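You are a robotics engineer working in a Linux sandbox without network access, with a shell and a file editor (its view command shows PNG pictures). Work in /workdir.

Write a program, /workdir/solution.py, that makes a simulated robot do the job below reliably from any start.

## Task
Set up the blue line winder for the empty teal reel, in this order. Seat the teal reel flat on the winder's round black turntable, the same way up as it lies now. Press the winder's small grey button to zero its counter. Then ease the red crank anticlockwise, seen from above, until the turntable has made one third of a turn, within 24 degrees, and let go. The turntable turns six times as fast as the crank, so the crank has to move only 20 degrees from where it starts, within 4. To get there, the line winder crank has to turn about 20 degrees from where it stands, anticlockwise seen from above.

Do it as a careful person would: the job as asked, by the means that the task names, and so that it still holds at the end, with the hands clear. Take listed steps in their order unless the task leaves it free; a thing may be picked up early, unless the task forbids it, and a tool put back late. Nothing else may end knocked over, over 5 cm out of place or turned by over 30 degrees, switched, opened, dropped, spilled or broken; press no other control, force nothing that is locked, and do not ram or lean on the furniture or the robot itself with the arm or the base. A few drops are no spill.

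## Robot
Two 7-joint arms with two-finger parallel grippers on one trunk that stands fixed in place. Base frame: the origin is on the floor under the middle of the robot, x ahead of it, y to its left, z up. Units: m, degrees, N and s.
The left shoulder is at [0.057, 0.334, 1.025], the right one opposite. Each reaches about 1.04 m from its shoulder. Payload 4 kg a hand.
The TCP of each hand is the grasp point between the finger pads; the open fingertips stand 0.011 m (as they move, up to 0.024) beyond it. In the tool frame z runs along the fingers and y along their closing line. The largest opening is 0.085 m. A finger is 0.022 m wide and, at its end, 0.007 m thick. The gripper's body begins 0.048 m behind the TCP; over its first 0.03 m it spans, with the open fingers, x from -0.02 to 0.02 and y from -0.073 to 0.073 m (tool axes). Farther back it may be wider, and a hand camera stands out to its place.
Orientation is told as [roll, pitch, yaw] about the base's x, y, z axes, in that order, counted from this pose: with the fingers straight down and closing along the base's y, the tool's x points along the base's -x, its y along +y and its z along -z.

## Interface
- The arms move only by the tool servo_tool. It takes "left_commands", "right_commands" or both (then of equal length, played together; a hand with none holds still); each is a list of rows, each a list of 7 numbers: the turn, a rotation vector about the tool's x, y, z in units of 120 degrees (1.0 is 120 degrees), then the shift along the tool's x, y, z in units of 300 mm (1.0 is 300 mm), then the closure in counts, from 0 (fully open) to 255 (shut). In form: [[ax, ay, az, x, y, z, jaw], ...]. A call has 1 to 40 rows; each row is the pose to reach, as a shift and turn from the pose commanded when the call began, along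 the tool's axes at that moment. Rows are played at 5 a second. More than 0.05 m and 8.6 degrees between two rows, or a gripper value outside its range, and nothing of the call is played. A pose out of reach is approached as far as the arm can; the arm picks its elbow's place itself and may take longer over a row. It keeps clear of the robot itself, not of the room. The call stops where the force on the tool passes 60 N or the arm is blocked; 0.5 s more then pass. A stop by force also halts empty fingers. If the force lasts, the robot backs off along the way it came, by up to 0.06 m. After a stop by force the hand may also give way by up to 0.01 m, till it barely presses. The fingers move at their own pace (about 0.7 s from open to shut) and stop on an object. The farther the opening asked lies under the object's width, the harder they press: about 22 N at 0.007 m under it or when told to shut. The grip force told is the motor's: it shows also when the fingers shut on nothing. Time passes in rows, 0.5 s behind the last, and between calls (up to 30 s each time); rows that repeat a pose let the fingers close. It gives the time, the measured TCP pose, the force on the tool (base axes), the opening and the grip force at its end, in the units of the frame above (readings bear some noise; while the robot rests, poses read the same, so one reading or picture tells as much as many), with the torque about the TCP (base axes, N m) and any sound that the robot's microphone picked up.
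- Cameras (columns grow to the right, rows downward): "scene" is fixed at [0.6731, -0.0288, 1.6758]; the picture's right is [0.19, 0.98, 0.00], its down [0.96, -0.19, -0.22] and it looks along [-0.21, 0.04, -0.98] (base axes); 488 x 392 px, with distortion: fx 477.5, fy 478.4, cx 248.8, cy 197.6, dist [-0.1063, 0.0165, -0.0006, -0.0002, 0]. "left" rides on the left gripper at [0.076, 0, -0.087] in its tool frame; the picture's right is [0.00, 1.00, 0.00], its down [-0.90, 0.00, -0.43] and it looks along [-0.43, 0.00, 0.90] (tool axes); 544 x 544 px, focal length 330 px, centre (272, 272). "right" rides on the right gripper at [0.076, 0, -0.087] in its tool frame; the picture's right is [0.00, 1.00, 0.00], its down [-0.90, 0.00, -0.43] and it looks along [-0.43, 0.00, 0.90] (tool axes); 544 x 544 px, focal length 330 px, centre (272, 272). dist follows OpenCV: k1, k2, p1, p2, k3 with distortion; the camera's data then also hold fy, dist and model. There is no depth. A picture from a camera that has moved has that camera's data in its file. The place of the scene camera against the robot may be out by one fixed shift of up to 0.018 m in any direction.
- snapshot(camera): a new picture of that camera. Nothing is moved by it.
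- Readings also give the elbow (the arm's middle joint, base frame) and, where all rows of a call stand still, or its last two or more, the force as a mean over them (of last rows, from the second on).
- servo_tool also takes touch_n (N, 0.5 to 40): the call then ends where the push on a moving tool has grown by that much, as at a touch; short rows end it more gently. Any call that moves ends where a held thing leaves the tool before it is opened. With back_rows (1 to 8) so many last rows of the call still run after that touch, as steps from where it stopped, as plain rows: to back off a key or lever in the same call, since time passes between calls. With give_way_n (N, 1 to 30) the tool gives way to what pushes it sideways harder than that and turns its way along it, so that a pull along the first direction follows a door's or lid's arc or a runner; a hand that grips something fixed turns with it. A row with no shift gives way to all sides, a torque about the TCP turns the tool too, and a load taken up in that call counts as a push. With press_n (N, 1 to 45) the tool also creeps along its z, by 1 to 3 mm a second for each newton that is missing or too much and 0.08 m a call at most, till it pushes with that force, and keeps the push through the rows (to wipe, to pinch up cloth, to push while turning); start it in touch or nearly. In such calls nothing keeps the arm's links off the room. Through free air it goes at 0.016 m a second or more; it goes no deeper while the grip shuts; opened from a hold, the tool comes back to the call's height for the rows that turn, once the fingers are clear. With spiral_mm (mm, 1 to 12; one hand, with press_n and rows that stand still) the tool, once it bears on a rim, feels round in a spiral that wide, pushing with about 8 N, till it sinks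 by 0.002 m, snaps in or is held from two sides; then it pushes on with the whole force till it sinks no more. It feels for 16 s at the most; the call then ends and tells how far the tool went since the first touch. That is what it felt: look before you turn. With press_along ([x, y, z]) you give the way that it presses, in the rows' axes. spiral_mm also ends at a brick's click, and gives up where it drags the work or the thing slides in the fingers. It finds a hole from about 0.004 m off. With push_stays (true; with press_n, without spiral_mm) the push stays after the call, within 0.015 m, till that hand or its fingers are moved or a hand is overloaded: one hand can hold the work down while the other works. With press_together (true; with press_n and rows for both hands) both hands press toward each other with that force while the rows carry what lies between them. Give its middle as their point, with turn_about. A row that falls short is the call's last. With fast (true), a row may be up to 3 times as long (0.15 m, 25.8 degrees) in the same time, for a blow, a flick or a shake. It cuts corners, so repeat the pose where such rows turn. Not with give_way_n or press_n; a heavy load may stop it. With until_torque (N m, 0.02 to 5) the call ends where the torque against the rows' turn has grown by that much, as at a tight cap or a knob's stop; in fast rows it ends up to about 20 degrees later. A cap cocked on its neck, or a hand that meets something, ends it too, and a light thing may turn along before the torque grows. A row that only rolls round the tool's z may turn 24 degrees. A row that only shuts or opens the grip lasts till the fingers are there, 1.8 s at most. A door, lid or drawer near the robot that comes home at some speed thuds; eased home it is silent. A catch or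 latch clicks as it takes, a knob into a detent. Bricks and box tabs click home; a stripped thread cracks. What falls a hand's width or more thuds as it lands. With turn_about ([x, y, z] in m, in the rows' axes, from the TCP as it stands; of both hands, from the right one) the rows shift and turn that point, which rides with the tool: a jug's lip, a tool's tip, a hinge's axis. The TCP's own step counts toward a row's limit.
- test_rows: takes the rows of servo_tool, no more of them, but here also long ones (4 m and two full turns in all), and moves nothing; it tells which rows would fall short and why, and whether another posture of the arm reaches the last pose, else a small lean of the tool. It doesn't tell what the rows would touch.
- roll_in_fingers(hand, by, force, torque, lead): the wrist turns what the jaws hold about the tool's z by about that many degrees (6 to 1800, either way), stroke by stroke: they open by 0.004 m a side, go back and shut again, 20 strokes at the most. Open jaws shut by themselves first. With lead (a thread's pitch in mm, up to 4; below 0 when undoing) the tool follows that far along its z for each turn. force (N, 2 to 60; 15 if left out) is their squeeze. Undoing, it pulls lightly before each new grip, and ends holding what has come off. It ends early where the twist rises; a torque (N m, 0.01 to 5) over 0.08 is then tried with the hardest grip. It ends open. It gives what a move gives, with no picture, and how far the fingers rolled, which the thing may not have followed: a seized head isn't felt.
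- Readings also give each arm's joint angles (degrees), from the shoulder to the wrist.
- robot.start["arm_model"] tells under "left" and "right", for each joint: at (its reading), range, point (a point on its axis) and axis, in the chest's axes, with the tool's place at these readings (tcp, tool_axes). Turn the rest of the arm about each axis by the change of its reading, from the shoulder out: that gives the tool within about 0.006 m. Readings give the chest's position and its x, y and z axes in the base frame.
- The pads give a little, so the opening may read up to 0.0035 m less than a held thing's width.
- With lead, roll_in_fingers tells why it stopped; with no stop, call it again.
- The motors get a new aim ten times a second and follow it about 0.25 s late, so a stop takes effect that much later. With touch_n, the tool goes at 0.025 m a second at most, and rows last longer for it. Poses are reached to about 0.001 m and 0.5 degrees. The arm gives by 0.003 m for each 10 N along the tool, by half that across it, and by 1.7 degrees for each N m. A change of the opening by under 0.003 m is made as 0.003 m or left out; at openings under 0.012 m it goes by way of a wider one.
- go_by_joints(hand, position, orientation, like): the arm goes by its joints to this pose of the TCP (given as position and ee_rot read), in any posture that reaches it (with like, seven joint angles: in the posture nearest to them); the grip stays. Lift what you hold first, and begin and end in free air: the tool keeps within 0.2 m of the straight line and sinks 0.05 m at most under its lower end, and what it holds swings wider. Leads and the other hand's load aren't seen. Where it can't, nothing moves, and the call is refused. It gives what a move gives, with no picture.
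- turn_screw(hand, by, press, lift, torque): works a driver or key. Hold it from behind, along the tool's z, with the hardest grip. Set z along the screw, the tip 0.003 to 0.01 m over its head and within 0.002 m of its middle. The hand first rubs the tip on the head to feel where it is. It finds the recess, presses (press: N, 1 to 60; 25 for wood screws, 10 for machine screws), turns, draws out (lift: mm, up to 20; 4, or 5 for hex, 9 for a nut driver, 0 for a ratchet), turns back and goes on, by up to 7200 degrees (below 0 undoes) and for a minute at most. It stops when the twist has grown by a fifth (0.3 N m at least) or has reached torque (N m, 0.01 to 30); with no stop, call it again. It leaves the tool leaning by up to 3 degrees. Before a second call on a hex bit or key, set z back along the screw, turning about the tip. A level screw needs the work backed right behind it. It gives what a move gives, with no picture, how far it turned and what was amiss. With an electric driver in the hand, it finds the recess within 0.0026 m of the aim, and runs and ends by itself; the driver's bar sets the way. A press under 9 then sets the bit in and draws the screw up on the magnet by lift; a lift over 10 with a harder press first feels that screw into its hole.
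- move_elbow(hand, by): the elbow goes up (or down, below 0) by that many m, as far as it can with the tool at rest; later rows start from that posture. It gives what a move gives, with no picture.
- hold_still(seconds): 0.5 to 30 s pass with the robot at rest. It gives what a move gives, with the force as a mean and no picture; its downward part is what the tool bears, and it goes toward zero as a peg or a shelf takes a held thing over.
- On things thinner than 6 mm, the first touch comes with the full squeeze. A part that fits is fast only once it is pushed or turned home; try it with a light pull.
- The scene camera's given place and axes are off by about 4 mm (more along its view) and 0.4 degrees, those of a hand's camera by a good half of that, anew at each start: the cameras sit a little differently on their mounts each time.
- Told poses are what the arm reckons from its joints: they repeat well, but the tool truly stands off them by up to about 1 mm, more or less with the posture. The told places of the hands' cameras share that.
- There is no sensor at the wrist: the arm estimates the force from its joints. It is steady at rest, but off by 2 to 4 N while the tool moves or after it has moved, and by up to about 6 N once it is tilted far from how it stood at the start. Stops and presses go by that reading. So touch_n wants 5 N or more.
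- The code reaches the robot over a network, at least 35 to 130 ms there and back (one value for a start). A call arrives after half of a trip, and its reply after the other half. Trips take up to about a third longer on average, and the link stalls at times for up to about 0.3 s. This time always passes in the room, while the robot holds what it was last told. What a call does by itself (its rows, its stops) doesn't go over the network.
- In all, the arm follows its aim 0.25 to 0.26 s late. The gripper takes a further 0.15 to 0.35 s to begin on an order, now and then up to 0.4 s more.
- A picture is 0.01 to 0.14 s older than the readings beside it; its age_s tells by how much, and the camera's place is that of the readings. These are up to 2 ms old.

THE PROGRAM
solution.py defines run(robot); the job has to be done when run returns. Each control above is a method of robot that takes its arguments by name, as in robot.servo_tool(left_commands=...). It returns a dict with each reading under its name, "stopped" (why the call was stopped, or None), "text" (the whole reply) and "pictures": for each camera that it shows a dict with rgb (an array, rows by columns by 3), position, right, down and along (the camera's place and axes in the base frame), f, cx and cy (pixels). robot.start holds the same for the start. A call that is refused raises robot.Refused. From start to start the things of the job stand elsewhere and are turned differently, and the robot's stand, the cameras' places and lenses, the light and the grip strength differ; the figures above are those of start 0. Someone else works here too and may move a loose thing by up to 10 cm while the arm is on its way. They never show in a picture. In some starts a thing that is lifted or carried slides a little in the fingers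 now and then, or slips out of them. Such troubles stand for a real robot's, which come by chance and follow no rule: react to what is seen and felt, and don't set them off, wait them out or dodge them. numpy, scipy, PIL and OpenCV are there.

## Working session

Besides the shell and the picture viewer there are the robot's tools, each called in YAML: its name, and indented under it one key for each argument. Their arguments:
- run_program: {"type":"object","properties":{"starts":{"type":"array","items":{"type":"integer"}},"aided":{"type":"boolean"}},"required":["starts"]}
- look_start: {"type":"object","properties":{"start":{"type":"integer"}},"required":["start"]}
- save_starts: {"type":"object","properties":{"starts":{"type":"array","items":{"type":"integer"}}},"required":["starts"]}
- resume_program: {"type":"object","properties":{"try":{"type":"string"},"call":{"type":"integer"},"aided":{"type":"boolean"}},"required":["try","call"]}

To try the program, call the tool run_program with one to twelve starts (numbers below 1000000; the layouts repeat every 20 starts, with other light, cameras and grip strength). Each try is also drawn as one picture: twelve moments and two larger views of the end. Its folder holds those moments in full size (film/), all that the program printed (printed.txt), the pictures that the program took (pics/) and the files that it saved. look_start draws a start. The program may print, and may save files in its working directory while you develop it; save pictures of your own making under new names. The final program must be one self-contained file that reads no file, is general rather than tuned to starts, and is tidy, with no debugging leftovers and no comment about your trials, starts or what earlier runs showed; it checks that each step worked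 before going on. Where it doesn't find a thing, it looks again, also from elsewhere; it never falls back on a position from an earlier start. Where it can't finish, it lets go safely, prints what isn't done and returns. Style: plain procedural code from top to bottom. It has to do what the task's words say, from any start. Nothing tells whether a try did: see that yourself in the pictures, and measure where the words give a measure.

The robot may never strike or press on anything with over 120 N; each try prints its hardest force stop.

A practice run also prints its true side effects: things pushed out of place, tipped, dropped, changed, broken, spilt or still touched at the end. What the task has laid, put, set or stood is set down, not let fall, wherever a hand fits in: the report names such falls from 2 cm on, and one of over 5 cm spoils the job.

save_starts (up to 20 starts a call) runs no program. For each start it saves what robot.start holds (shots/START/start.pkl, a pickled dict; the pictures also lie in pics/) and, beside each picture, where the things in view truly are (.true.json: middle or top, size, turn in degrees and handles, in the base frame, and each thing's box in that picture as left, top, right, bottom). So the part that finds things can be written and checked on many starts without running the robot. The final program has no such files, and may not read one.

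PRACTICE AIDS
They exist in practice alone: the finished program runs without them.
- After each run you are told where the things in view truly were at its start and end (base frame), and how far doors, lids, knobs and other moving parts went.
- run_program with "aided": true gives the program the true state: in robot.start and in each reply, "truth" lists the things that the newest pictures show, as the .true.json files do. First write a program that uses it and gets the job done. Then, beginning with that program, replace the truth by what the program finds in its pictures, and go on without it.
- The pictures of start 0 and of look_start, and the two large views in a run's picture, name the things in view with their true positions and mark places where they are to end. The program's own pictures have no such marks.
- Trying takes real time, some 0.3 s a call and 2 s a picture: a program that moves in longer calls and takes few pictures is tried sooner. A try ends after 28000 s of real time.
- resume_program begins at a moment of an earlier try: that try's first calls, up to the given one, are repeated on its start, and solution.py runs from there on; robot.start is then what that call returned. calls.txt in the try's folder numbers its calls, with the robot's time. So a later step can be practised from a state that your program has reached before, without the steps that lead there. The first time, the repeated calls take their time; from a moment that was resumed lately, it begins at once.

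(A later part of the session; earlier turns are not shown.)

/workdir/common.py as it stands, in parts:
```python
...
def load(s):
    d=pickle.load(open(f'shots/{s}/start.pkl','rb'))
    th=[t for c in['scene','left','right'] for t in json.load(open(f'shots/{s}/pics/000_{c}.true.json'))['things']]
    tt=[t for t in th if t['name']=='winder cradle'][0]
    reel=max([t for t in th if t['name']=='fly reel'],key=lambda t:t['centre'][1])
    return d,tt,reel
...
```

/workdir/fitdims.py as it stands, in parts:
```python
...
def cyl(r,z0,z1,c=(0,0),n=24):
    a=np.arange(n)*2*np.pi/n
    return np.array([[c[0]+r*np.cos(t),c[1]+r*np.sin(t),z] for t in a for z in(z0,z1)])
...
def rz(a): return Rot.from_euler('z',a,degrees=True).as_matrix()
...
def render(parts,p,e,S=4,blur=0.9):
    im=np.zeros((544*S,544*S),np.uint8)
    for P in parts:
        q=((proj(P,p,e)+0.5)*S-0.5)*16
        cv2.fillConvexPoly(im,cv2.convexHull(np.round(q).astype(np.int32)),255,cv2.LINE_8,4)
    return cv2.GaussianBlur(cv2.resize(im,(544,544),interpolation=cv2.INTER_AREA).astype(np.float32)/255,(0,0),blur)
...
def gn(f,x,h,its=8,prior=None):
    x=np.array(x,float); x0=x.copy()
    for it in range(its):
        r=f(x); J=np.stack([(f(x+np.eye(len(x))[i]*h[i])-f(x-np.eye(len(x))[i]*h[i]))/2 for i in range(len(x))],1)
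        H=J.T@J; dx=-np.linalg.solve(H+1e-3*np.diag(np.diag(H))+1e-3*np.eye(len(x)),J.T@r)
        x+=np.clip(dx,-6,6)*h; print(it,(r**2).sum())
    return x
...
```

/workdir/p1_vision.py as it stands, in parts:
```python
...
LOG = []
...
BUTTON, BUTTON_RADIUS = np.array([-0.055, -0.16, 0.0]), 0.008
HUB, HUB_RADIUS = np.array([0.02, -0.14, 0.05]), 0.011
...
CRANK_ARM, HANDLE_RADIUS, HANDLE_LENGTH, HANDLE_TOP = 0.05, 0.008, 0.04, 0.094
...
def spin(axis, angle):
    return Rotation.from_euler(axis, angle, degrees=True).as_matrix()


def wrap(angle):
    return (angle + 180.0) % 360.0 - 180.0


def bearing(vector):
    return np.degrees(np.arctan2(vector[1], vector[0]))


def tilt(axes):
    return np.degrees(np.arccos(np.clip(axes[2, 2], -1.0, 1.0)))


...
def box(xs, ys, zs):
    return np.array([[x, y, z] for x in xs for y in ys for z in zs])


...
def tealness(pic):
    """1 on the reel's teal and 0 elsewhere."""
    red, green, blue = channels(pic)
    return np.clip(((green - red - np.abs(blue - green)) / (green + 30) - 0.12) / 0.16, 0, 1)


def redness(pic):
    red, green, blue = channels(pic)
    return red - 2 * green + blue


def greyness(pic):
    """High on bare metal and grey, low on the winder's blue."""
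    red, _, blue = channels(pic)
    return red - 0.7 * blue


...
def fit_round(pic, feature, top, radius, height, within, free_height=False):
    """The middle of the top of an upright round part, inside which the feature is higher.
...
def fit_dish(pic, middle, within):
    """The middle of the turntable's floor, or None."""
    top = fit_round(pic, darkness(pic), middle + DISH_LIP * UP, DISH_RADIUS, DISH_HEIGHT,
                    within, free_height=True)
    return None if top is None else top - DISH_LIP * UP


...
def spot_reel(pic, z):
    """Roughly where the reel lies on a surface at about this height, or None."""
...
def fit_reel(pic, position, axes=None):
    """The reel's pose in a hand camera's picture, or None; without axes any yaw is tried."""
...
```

```bash
cd /workdir; cat > t4.py <<'E'
from p1_vision import *
import pickle,time
np.set_printoptions(precision=1,suppress=True,linewidth=150)
def L(run,n): return pickle.load(open(f'runs/{run}/{n}.pkl','rb'))
def truth(d):
    t=[t for t in d['truth'] if t['name']=='fly reel' and t['centre'][1]>0]
    if not t: return None
    t=t[0]; ax=spin('z',t['yaw'])
    return np.array([*t['centre'][:2],t['centre'][2]-0.023])-ax@[0,0.003,0],ax
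for run,ns in(('002_start8','reel_top reel_a reel_b reel_c tt_a cr_a'),('003_start10','over r0 r1 r2 r3 r4 closed c0'),('004_start10','pre at grip lift hover down open after c_pre c_10 c_after')):
    for n in ns.split():
        d=L(run,n); p=d['pic']; T=truth(d)
        g=spot_reel(p,T[0][2]+0.005); t=time.time()
        pose,e,f=fit_reel(p,g)
        print(run,n,'guess',(g-T[0])*1000,'err',(pose[0]-T[0])*1000,'yaw %.1f tilt %.1f'%(wrap(bearing(pose[1][:,0])-bearing(T[1][:,0])),tilt(pose[1])),'expl %.2f found %.2f  %.2fs'%(e,f,time.time()-t))
W=np.array([0.72,0.13,0.794]); off=np.array([0.004,-0.003,0])
def show(x,ref): return None if x is None else ((x-ref)*1000,round(LOG[-1],2))
for run,ns in(('003_start10','over t0 t1 t2 t3 closed c0 c1 c2 b0'),('004_start10','lift b_over c_pre c_after')):
    for n in ns.split():
        p=L(run,n)['pic']; a=18.9 if n=='c_after' else 0
        H=W+HUB*[1,1,0]+spin('z',a)@[-0.05,0,HANDLE_TOP]
        print(n,'dish',show(fit_dish(p,W+off,0.01),W),'hub',show(fit_round(p,greyness(p),W+HUB+off,HUB_RADIUS,0,0.01),W+HUB),'btn',show(fit_round(p,greyness(p),W+BUTTON+off,BUTTON_RADIUS,0,0.01),W+BUTTON),'handle',show(fit_round(p,redness(p),H+off,HANDLE_RADIUS,HANDLE_LENGTH,0.01),H))
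E
python3 t4.py | sed 's/array//g; s/np.float64//g'
```

```text
002_start8 reel_top guess [10.  2.  5.] err [ 2.8  0.7 -7.2] yaw -0.2 tilt 1.6 expl 1.00 found 0.82  0.14s
002_start8 reel_a guess [7. 5. 5.] err [ 4.8  1.6 -5.2] yaw -0.0 tilt 0.4 expl 1.00 found 0.85  0.18s
002_start8 reel_b guess [16.  2.  5.] err [ 22.    0.1 -12.5] yaw 0.0 tilt 3.7 expl 0.92 found 0.75  0.20s
002_start8 reel_c guess [13.  5.  5.] err [ 19.4 -17.7 -22.4] yaw 2.4 tilt 4.2 expl 0.94 found 0.69  0.18s
002_start8 tt_a guess [7. 5. 5.] err [ 2.5 -1.3 -9.8] yaw -0.2 tilt 3.5 expl 1.00 found 0.76  0.15s
002_start8 cr_a guess [ 4. -4.  5.] err [-0.6  3.5 -7.5] yaw -0.1 tilt 1.2 expl 1.00 found 0.84  0.13s
003_start10 over guess [ 0. -1.  5.] err [-3.4 -1.7 -5.7] yaw -0.3 tilt 0.6 expl 1.00 found 0.00  0.11s
003_start10 r0 guess [ 6. -1.  5.] err [-1.6 -1.3 -3. ] yaw -0.0 tilt 0.2 expl 1.00 found 0.89  0.21s
003_start10 r1 guess [ 6. -1.  5.] err [-0.5 -1.2 -3.1] yaw -0.0 tilt 0.1 expl 1.00 found 0.90  0.19s
003_start10 r2 guess [ 6. -1.  5.] err [-3.  -1.3 -1.5] yaw -0.0 tilt 0.6 expl 1.00 found 0.92  0.18s
003_start10 r3 guess [6. 5. 5.] err [-0.7 -1.5 -3.7] yaw -0.2 tilt 0.3 expl 1.00 found 0.86  0.20s
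003_start10 r4 guess [ 3. -1.  5.] err [-1.9  0.4 -2.1] yaw -0.0 tilt 0.5 expl 1.00 found 0.92  0.22s
003_start10 closed guess [ 9. -4.  5.] err [-2.2 -1.8 -7.6] yaw -0.4 tilt 1.7 expl 1.00 found 0.89  0.15s
003_start10 c0 guess [ 9. -7.  5.] err [-0.6 -2.7  4.3] yaw -40.3 tilt 0.8 expl 0.97 found 0.00  0.19s
004_start10 pre guess [ 9. -1.  5.] err [-2.1 -0.8 -1.8] yaw -0.2 tilt 0.2 expl 1.00 found 0.90  0.28s
004_start10 at guess [ 9. -1.  5.] err [-2.1 -0.5 -1.9] yaw -0.0 tilt 0.2 expl 1.00 found 0.90  0.25s
004_start10 grip guess [12.  5.  5.] err [ 4.5  2.  -0.8] yaw -143.6 tilt 13.8 expl 0.78 found 0.56  0.41s
004_start10 lift guess [12.  2.  5.] err [-2.3 -0.9 -1.7] yaw -119.9 tilt 0.1 expl 0.91 found 0.87  0.41s
004_start10 hover guess [11.  3.  5.] err [ 0.5 -0.1 -0.1] yaw -135.0 tilt 13.4 expl 0.78 found 0.55  0.43s
004_start10 down guess [10.  5.  5.] err [ 2.4  0.1 -0.2] yaw -141.7 tilt 13.0 expl 0.78 found 0.54  0.44s
004_start10 open guess [ 2. -1.  5.] err [-2.6 -0.2 -0.9] yaw 120.1 tilt 0.9 expl 0.91 found 0.78  0.29s
004_start10 after guess [ 2. -1.  5.] err [-2.5 -0.7 -0.8] yaw 120.2 tilt 0.5 expl 0.93 found 0.87  0.20s
004_start10 c_pre guess [-1. -4.  5.] err [-0.4 -2.1  5.1] yaw 160.2 tilt 0.5 expl 0.92 found 0.94  0.18s
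004_start10 c_10 guess [  2.8 -15.6   5. ] err [  0.7  -0.8 -19.6] yaw 0.3 tilt 1.3 expl 0.86 found 0.78  0.21s
004_start10 c_after guess [-1.2 -0.2  5. ] err [ 0.4 -0.8  2.2] yaw -0.6 tilt 1.2 expl 0.94 found 0.97  0.16s
over dish (([-2.7, -2.7,  2.3]), (1.0)) hub (([-2. , -1.9,  0. ]), (0.87)) btn (([-2.8, -1.7,  0. ]), (1.0)) handle (([-2.8, -1. ,  0. ]), (1.0))
t0 dish (([-2.2, -1.3,  1.8]), (1.0)) hub None btn (([-2.5, -0.8,  0. ]), (1.0)) handle None
t1 dish (([-2.1, -0.6,  1.7]), (1.0)) hub None btn None handle None
t2 dish (([-2.2,  1. ,  0.9]), (1.0)) hub (([-2.6,  4.2,  0. ]), (0.58)) btn (([-2.5,  3.7,  0. ]), (0.9)) handle None
t3 dish (([-2.7, -1.2,  0.9]), (1.0)) hub None btn None handle None
closed dish (([-3.4, -1.6,  2.3]), (1.0)) hub (([-1.7, -1. ,  0. ]), (0.58)) btn (([-3.3, -0.4,  0. ]), (1.0)) handle (([-4.4,  1. ,  0. ]), (0.63))
c0 dish (([-0.4, -4.5,  7. ]), (0.93)) hub (([ 1.1, -3.9,  0. ]), (0.57)) btn (([-1.3, -3.4,  0. ]), (1.0)) handle (([-0.8, -3.5,  0. ]), (0.93))
c1 dish (([ 0. , -1.8, -1.6]), (0.68)) hub (([ 1.8, -3.9,  0. ]), (0.62)) btn (([-0.7, -3.7,  0. ]), (1.0)) handle (([ 0. , -3.8,  0. ]), (0.88))
c2 dish (([-3.5, -6.5,  4.4]), (1.0)) hub None btn (([-1.9, -4.8,  0. ]), (0.58)) handle (([-2.6, -5.1,  0. ]), (0.63))
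b0 dish (([-1.9, -6.8,  6.3]), (0.98)) hub None btn (([-0.1, -4.1,  0. ]), (0.77)) handle (([-0.6, -4.5,  0. ]), (0.65))
lift dish (([-3. , -2.3,  1.7]), (0.88)) hub None btn (([-2.5, -0.8,  0. ]), (1.0)) handle None
b_over dish (([-0.1, -4.8,  7. ]), (0.75)) hub None btn (([-0. , -3.3,  0. ]), (1.0)) handle (([ 0.6, -3.2,  0. ]), (1.0))
c_pre dish (([-0.6, -4.2,  6.9]), (0.7)) hub None btn (([-1.8, -3.5,  0. ]), (0.93)) handle (([-1.2, -3.5,  0. ]), (0.9))
c_after dish (([-0. , -1.1, -2.1]), (0.62)) hub (([ 1.4, -3.2,  0. ]), (0.6)) btn None handle (([-0.3, -3.5,  0. ]), (0.92))
```

```bash
cd /workdir; cat > fit3.py <<'E'
import fitdims as F, numpy as np, cv2, pickle
import p1_vision as V
from fitdims import L,cyl,box,rz,gn,render
def reel(d):
    rc,w,h,zb,zt,sw,ar,f0,f1,fl,fz0,fz1=d
    P=[]
    for z in(zb,zt):
        for k in range(20):
            P.append(np.array([[r*np.cos(t),r*np.sin(t),z+dz] for r in(rc-w/2,rc+w/2) for t in(k*np.pi/10,(k+1)*np.pi/10) for dz in(-h/2,h/2)]))
        for k in range(9): P.append(box(0,rc,-sw/2,sw/2,z-0.0006,z+0.0006)@rz(40*k).T)
    return P+[cyl(ar,0.003,0.025),cyl(0.009,0.028,0.031),box(-fl,fl,f0,f1,fz0,fz1)]
pics=[L(n) for n in['over','r0','r1','r2','r3','r4']]+[L(n,'runs/004_start10') for n in('pre','at')]
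d0=[.0437,.0028,.0025,0.0015,.0265,.0045,.02,.045,.051,.0295,.01,.02]
def parts(x): return [P@rz(-90).T+[x[0],x[1],0.76] for P in reel(x[8:])]
x=np.r_[0.575,0.07,0,-0.001,0.001,np.zeros(3),d0]
for blur,its in((2,3),(1.2,4)):
    M=[cv2.GaussianBlur(V.tealness(p),(0,0),blur) for p in pics]
    def f(x):
        Ps=parts(x); out=[]
        for i,(p,m) in enumerate(zip(pics,M)):
            r=(render(Ps,p,x[2:8],3,blur)-m)
            if i>=6: r[300:]=np.minimum(r[300:],0)
            out.append(r[150:460,90:390].ravel())
        return np.r_[np.concatenate(out),(x[4]-0.001)*3e4]
    x=gn(f,x,np.r_[[2e-4]*5,[1e-3]*3,[2e-4]*12],its)
print(np.round(x[:8],4)); print(dict(zip('rc,w,h,zb,zt,sw,ar,f0,f1,fl,fz0,fz1'.split(','),np.round(x[8:],4).tolist())))
ims=[]
for p in [pics[1],pics[3],pics[7]]:
    t=V.tealness(p); im=(np.dstack([t,render(parts(x),p,x[2:8],3,0.5),t])*255).astype(np.uint8)
    ims.append(cv2.resize(im[150:460,90:390],None,fx=2,fy=2))
cv2.imwrite('view/m.png',np.hstack(ims))
E
python3 fit3.py
```

```text
0 11929.004552500111
1 3595.7214800487754
2 2359.1281500675987
0 3393.349088842013
1 3313.190160610098
2 3313.116751515615
3 3326.5908978454354
[ 5.746e-01  6.940e-02  1.000e-04 -1.000e-03  1.000e-03  2.400e-03
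 -4.000e-03 -2.700e-03]
{'rc': 0.0429, 'w': 0.003, 'h': -0.0, 'zb': 0.0027, 'zt': 0.0265, 'sw': 0.0038, 'ar': 0.019, 'f0': 0.0445, 'f1': 0.0499, 'fl': 0.0286, 'fz0': 0.0107, 'fz1': 0.0199}
```

View /workdir/view/m.png

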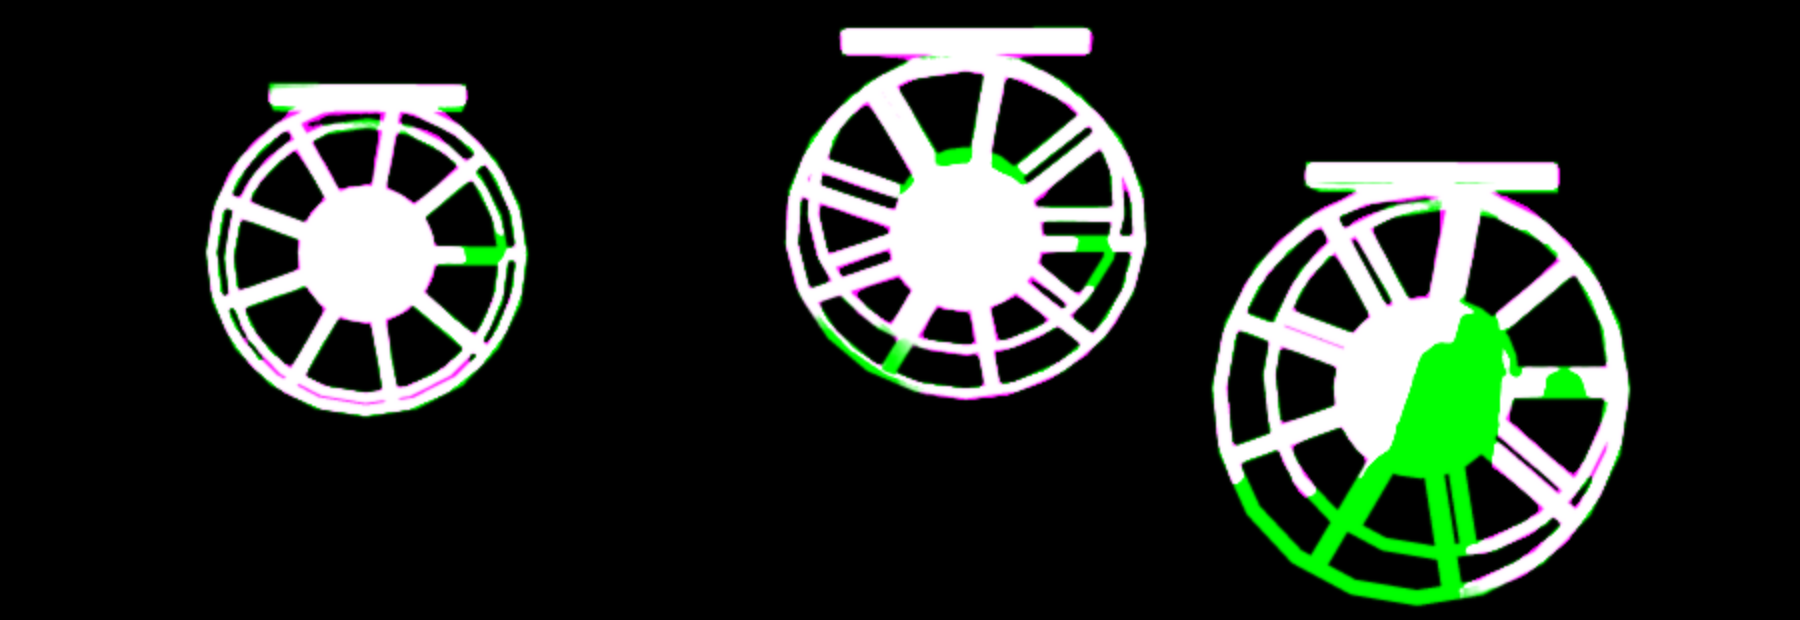

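```bash
cd /workdir && ls -la && cat p1_vision.py
```

```text
total 108
drwxr-xr-x  7 agent agent  4096 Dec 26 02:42 .
drwxr-xr-x 22 root  root   4096 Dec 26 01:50 ..
-rw-r--r--  1 agent agent   731 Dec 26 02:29 common.py
-rw-r--r--  1 agent agent   176 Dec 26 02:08 e_left10.npy
-rw-r--r--  1 agent agent  2178 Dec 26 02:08 fit2.py
-rw-r--r--  1 agent agent  1640 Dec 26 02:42 fit3.py
-rw-r--r--  1 agent agent  3043 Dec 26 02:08 fitdims.py
-rw-r--r--  1 agent agent   503 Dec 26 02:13 lg.py
-rw-r--r--  1 agent agent  2416 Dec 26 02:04 lib0.py
-rw-r--r--  1 agent agent   473 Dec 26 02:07 mm.py
-rw-r--r--  1 agent agent   438 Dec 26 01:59 mont.py
-rw-r--r--  1 agent agent 13000 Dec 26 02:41 p1_vision.py
drwxr-xr-x  2 agent agent  4096 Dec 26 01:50 pics
drwxr-xr-x  5 agent agent  4096 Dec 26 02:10 runs
drwxr-xr-x 62 agent agent  4096 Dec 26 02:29 shots
-rw-r--r--  1 agent agent  4784 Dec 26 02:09 solution.py
drwxr-xr-x  3 agent agent  4096 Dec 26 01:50 start0
-rw-r--r--  1 agent agent   803 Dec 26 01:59 summ.py
-rw-r--r--  1 agent agent   519 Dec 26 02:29 t1.py
-rw-r--r--  1 agent agent   711 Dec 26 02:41 t2.py
-rw-r--r--  1 agent agent  1674 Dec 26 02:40 t3.py
-rw-r--r--  1 agent agent  1631 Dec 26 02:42 t4.py
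drwxr-xr-x  2 agent agent  4096 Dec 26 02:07 view
"""Seat the teal reel on the line winder, zero the counter, ease the crank 20 degrees on.

The reel is wider than the jaws, so it is carried by its knob. The hands work rolled half
a turn and leaning forward: that adds reach and points their cameras straight down.
Lengths are in metres and angles in degrees. A pose is a pair (position, axes).
"""
from types import SimpleNamespace

import cv2
import numpy as np
from scipy.spatial.transform import Rotation

UP = np.array([0.0, 0.0, 1.0])
LOG = []

# The winder, from the middle of the turntable's floor; x points away from its front edge.
BASE_X, BASE_Y, BASE_HEIGHT = (-0.075, 0.075), (-0.18, 0.07), 0.034
DISH_RADIUS, DISH_LIP, DISH_HEIGHT = 0.05, 0.006, 0.009
BUTTON, BUTTON_RADIUS = np.array([-0.055, -0.16, 0.0]), 0.008
HUB, HUB_RADIUS = np.array([0.02, -0.14, 0.05]), 0.011
HOUSING_RADIUS = 0.05
CRANK_ARM, HANDLE_RADIUS, HANDLE_LENGTH, HANDLE_TOP = 0.05, 0.008, 0.04, 0.094
SPOOL, SPOOL_RADIUS, SPOOL_HEIGHT = np.array([0.06, -0.05, 0.07]), 0.03, 0.02
GEAR = 6.0

# The reel, from the middle of its underside; x points to its knob.
REEL_RADIUS, REEL_HEIGHT = 0.045, 0.028
KNOB, KNOB_WIDTH = np.array([0.031, 0.0, REEL_HEIGHT]), 0.009


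class Trouble(Exception):
    """A step that could not be done."""


# ---------------------------------------------------------------- geometry

def spin(axis, angle):
    return Rotation.from_euler(axis, angle, degrees=True).as_matrix()


def wrap(angle):
    return (angle + 180.0) % 360.0 - 180.0


def bearing(vector):
    return np.degrees(np.arctan2(vector[1], vector[0]))


def tilt(axes):
    return np.degrees(np.arccos(np.clip(axes[2, 2], -1.0, 1.0)))


def levelling(axes):
    """The shortest turn that stands the z of these axes upright."""
    return Rotation.align_vectors([UP], [axes[:, 2]])[0].as_matrix()


def placed(pose, points):
    return pose[0] + np.asarray(points) @ pose[1].T


def box(xs, ys, zs):
    return np.array([[x, y, z] for x in xs for y in ys for z in zs])


def cylinder(radius, heights, sides=24):
    angles = np.arange(sides) * 2 * np.pi / sides
    return np.array([[radius * np.cos(a), radius * np.sin(a), z] for z in heights for a in angles])


def reel_parts():
    """The teal parts of the reel as convex sets of corners."""
    parts = [cylinder(0.02, (0.003, 0.025)), cylinder(0.009, (REEL_HEIGHT, 0.031)),
             box((-0.0295, 0.0295), (REEL_RADIUS, 0.051), (0.01, 0.02))]
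    for z in (0.0, REEL_HEIGHT - 0.003):
        rim = box((0.0419, 0.0445), (-0.007, 0.007), (z + 0.0003, z + 0.0027))
        spoke = box((0.0, 0.0425), (-0.0022, 0.0022), (z + 0.001, z + 0.002))
        parts += [rim @ spin("z", a).T for a in range(9, 360, 18)]
        parts += [spoke @ spin("z", a).T for a in range(0, 360, 40)]
    return parts


REEL_PARTS = reel_parts()
REEL_CORNERS = np.vstack(REEL_PARTS)
REEL_SPLITS = np.cumsum([len(part) for part in REEL_PARTS])[:-1]


# ---------------------------------------------------------------- pictures

def camera_axes(pic):
    return np.array([pic["right"], pic["down"], pic["along"]]).T


def project(pic, points):
    """Pixels (column, row) at which points show."""
    seen = (np.asarray(points) - pic["position"]) @ camera_axes(pic)
    flat = np.clip(seen[..., :2] / np.maximum(seen[..., 2:], 1e-3), -3.0, 3.0)
    k1, k2 = pic.get("dist", (0.0, 0.0))[:2]
    square = np.minimum((flat ** 2).sum(-1, keepdims=True), 1.0)
    flat = flat * (1 + k1 * square + k2 * square ** 2)
    return flat * [pic["f"], pic.get("fy", pic["f"])] + [pic["cx"] - 0.5, pic["cy"] - 0.5]


def sample(image, pixels):
    pixels = pixels.astype(np.float32)
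    return cv2.remap(image, pixels[..., 0], pixels[..., 1], cv2.INTER_LINEAR)


def blur(image, sigma):
    return cv2.GaussianBlur(np.asarray(image, np.float32), (0, 0), sigma)


def grid(middle, half, cell, z):
    """A level square of points; rows run along x and columns along y."""
    steps = np.arange(-round(half / cell), round(half / cell) + 1) * cell
    xs, ys = np.meshgrid(middle[0] + steps, middle[1] + steps, indexing="ij")
    return np.dstack([xs, ys, np.full_like(xs, z)])


def channels(pic):
    return cv2.split(blur(pic["rgb"], 0.5))


def tealness(pic):
    """1 on the reel's teal and 0 elsewhere."""
    red, green, blue = channels(pic)
    return np.clip(((green - red - np.abs(blue - green)) / (green + 30) - 0.12) / 0.16, 0, 1)


def redness(pic):
    red, green, blue = channels(pic)
    return red - 2 * green + blue


def greyness(pic):
    """High on bare metal and grey, low on the winder's blue."""
    red, _, blue = channels(pic)
    return red - 0.7 * blue


def darkness(pic):
    return -channels(pic)[2]


def edge_slopes(feature, sigma):
    return np.dstack(np.gradient(blur(feature, sigma))[::-1])


def fit_round(pic, feature, top, radius, height, within, free_height=False):
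    """The middle of the top of an upright round part, inside which the feature is higher.

    The part's outline is slid onto the best edges near the guess and then fitted to them.
    Gives None where too little of the outline lies on edges.
    """
    slopes = edge_slopes(feature, 1.0)
    normals = cylinder(1.0, (0.0,), 60)[:, :2]
    shape = cylinder(radius, (0.0, -height), 120)

    def outline(middle):
        return middle + shape[np.argmax(normals @ project(pic, middle + shape).T, axis=1)]

    def edges(pixels):
        return -(sample(slopes, pixels) * normals).sum(-1)

    cell = np.linalg.norm(top - pic["position"]) / pic["f"]
    shifts = grid((0.0, 0.0), within, cell, 0.0).reshape(-1, 1, 3)
    strength = edges(project(pic, outline(top) + shifts))
    top = top + shifts[np.argmax((np.sign(strength) * np.sqrt(np.abs(strength))).sum(1)), 0]
    moves = np.eye(3)[:3 if free_height else 2]
    for span in (4.0, 3.0, 2.5):
        points = outline(top)
        pixels, steps = project(pic, points), np.arange(-span, span + 0.01, 0.1)
        strength = cv2.blur(edges(pixels + steps[:, None, None] * normals), (1, 11))
        offset, peak = steps[strength.argmax(0)], strength.max(0)
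        usable = (peak > max(1.5, 0.25 * np.median(peak))) & (np.abs(offset) < span - 0.05)
        gains = np.stack([((project(pic, points + 1e-4 * move) - pixels) * normals).sum(1) / 1e-4
                          for move in moves], axis=1)
        miss = offset
        for softness in (2.0, 1.0, 0.5, 0.5):
            weight = usable / np.sqrt(1 + (miss / softness) ** 2)
            change = np.linalg.lstsq(gains * weight[:, None], offset * weight, rcond=None)[0]
            miss = offset - gains @ change
        top = top + change @ moves
    LOG.append(np.mean(usable & (np.abs(miss) < 1.0)))
    return top if np.mean(usable & (np.abs(miss) < 1.0)) > 0.55 else None


def fit_dish(pic, middle, within):
    """The middle of the turntable's floor, or None."""
    top = fit_round(pic, darkness(pic), middle + DISH_LIP * UP, DISH_RADIUS, DISH_HEIGHT,
                    within, free_height=True)
    return None if top is None else top - DISH_LIP * UP


def spool_rays(pic):
    """Lines of sight to the largest yellow-green blobs."""
    red, green, blue = channels(pic)
    yellow = (green > 0.87 * red) & (blue < 0.75 * green) & (green > 1.1 * np.median(green))
    solid = cv2.morphologyEx(yellow.astype(np.uint8), cv2.MORPH_OPEN, np.ones((9, 9), np.uint8))
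    _, _, stats, middles = cv2.connectedComponentsWithStats(solid)
    lens = np.array([[pic["f"], 0, pic["cx"] - 0.5], [0, pic.get("fy", pic["f"]), pic["cy"] - 0.5], [0, 0, 1]])
    rays = []
    for blob in 1 + np.argsort(-stats[1:, cv2.CC_STAT_AREA])[:4]:
        flat = cv2.undistortPoints(middles[blob].reshape(1, 1, 2), lens, pic.get("dist")).ravel()
        rays.append(camera_axes(pic) @ [*flat, 1.0])
    return rays, yellow.astype(np.float32)


def spot_winder(pic):
    """The winder's pose from its yellow spool, black turntable and blue base, or None."""
    red, _, blue = channels(pic)
    light, bluish = blur(np.log(blue + 10), 1.5), (blue > 0.97 * red).astype(np.float32)
    rays, yellow = spool_rays(pic)
    ring = cylinder(1.0, (0.0,))
    base = np.array([[x, y, 0.0] for x in np.linspace(-0.06, 0.06, 5) for y in np.linspace(-0.17, -0.08, 5)])
    spool = SPOOL - SPOOL_HEIGHT / 2 * UP
    turns = spin("z", np.arange(0, 360, 4))

    def seen(image, spot, points):
        return sample(image, project(pic, spot + (points - spool) @ turns.transpose(0, 2, 1)))

    best, best_score = None, 0.25
    for ray in rays:
        for distance in np.exp(np.arange(np.log(0.12), np.log(1.3), 0.02)):
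            spot = pic["position"] + distance * ray
            size = (seen(yellow, spot, spool + 0.8 * SPOOL_RADIUS * ring).mean(1)
                    - seen(yellow, spot, spool + 1.25 * SPOOL_RADIUS * ring).mean(1))
            if size.max() < 0.4:
                continue
            rim = (seen(light, spot, 1.12 * DISH_RADIUS * ring)
                   - seen(light, spot, 0.88 * DISH_RADIUS * ring))
            score = size * np.clip(rim / 0.7, -1, 1).mean(1) * seen(bluish, spot, base).mean(1)
            if score.max() > best_score:
                best, best_score = (spot, turns[score.argmax()]), score.max()
    LOG.append(best_score)
    if best is None:
        return None
    spot, axes = best
    dish = fit_dish(pic, spot - axes @ spool, 0.01)
    if dish is None:
        return None
    ray = spot - pic["position"]
    spot = pic["position"] + ray * (dish[2] + spool[2] - pic["position"][2]) / ray[2]
    return dish, spin("z", bearing(spot - dish) - bearing(spool))


def spot_reel(pic, z):
    """Roughly where the reel lies on a surface at about this height, or None."""
    cell = 0.003
    points = grid((0.65, 0.0), 0.6, cell, z + REEL_HEIGHT / 2)
    view = sample(tealness(pic), project(pic, points))
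    disc = np.linalg.norm(grid((0.0, 0.0), REEL_RADIUS, cell, 0.0), axis=2) < REEL_RADIUS
    _, share, _, (column, row) = cv2.minMaxLoc(blur(cv2.filter2D(view, -1, disc / disc.sum()), 2))
    LOG.append(share)
    return np.array([*points[row, column, :2], z]) if share > 0.15 else None


def draw_reel(pic, pose, corner, size):
    """How much of each pixel of a square window the reel covers at this pose."""
    fine = 3
    pixels = (project(pic, placed(pose, REEL_CORNERS)) - corner + 0.5) * fine - 0.5
    canvas = np.zeros((size * fine, size * fine), np.uint8)
    for part in np.split(np.round(pixels * 16).astype(np.int32), REEL_SPLITS):
        cv2.fillConvexPoly(canvas, cv2.convexHull(part), 255, cv2.LINE_8, 4)
    return cv2.resize(canvas, (size, size), interpolation=cv2.INTER_AREA) / np.float32(255)


def fit_reel(pic, position, axes=None):
    """The reel's pose in a hand camera's picture, or None; without axes any yaw is tried."""
    pixel = ((position - pic["position"]) @ pic["along"]) / pic["f"]
    size = int(0.14 / pixel)
    corner = np.round(project(pic, position + REEL_HEIGHT / 2 * UP)) - size // 2
    window = corner + np.dstack(np.meshgrid(np.arange(size), np.arange(size)))
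    seen = sample(tealness(pic), window)
    fingers_row = pic["cy"] + 0.08 * pic["f"]
    in_sight = (sample(np.ones(pic["rgb"].shape[:2], np.float32), window) > 0) & (window[..., 1] < fingers_row)

    def misfit(pose, softness):
        drawn = draw_reel(pic, pose, corner, size)
        excess = blur(drawn - seen, softness / pixel)
        return np.where(in_sight, excess, np.minimum(excess, 0))[::2, ::2].ravel()

    def nudged(pose, step):
        turned = Rotation.from_rotvec(step[3:] / REEL_RADIUS).as_matrix() @ pose[1]
        return pose[0] + step[:3] + (pose[1] - turned)[:, 2] * REEL_HEIGHT / 2, turned

    def improved(pose, softness, free, rounds):
        probes = np.diag([1, 1, 3, 2, 2, 1])[free] * softness / 2
        for _ in range(rounds):
            now = misfit(pose, softness)
            gains = np.stack([(misfit(nudged(pose, probe), softness)
                               - misfit(nudged(pose, -probe), softness)) / 2 for probe in probes], 1)
            step = np.clip(np.linalg.lstsq(gains, -now, rcond=1e-4)[0], -4, 4)
            pose = nudged(pose, step @ probes)
            if np.abs(step).max() < 0.2:
                break
        return pose

    def best_yaw(pose, angles, softness):
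        return min(((pose[0], pose[1] @ spin("z", angle)) for angle in angles),
                   key=lambda turned: (misfit(turned, softness) ** 2).sum())

    if axes is None:
        pose = improved((position, np.eye(3)), 0.003, [0, 1, 2], 4)
        pose = best_yaw(pose, range(0, 360, 8), 0.002)
    else:
        pose = (position, axes)
    every = list(range(6))
    pose = improved(pose, 0.0025, every, 6)
    pose = improved(best_yaw(pose, range(0, 360, 40), 0.001), 0.0012, every, 6)
    pose = improved(pose, 0.0006, every, 4)
    drawn = draw_reel(pic, pose, corner, size)
    explained = (seen * (blur(drawn, 1.0) > 0.2)).sum() / max(seen.sum(), 1.0)
    found = (seen * drawn)[in_sight].sum() / max(drawn[in_sight].sum(), 1.0)
    return pose, explained, found
```

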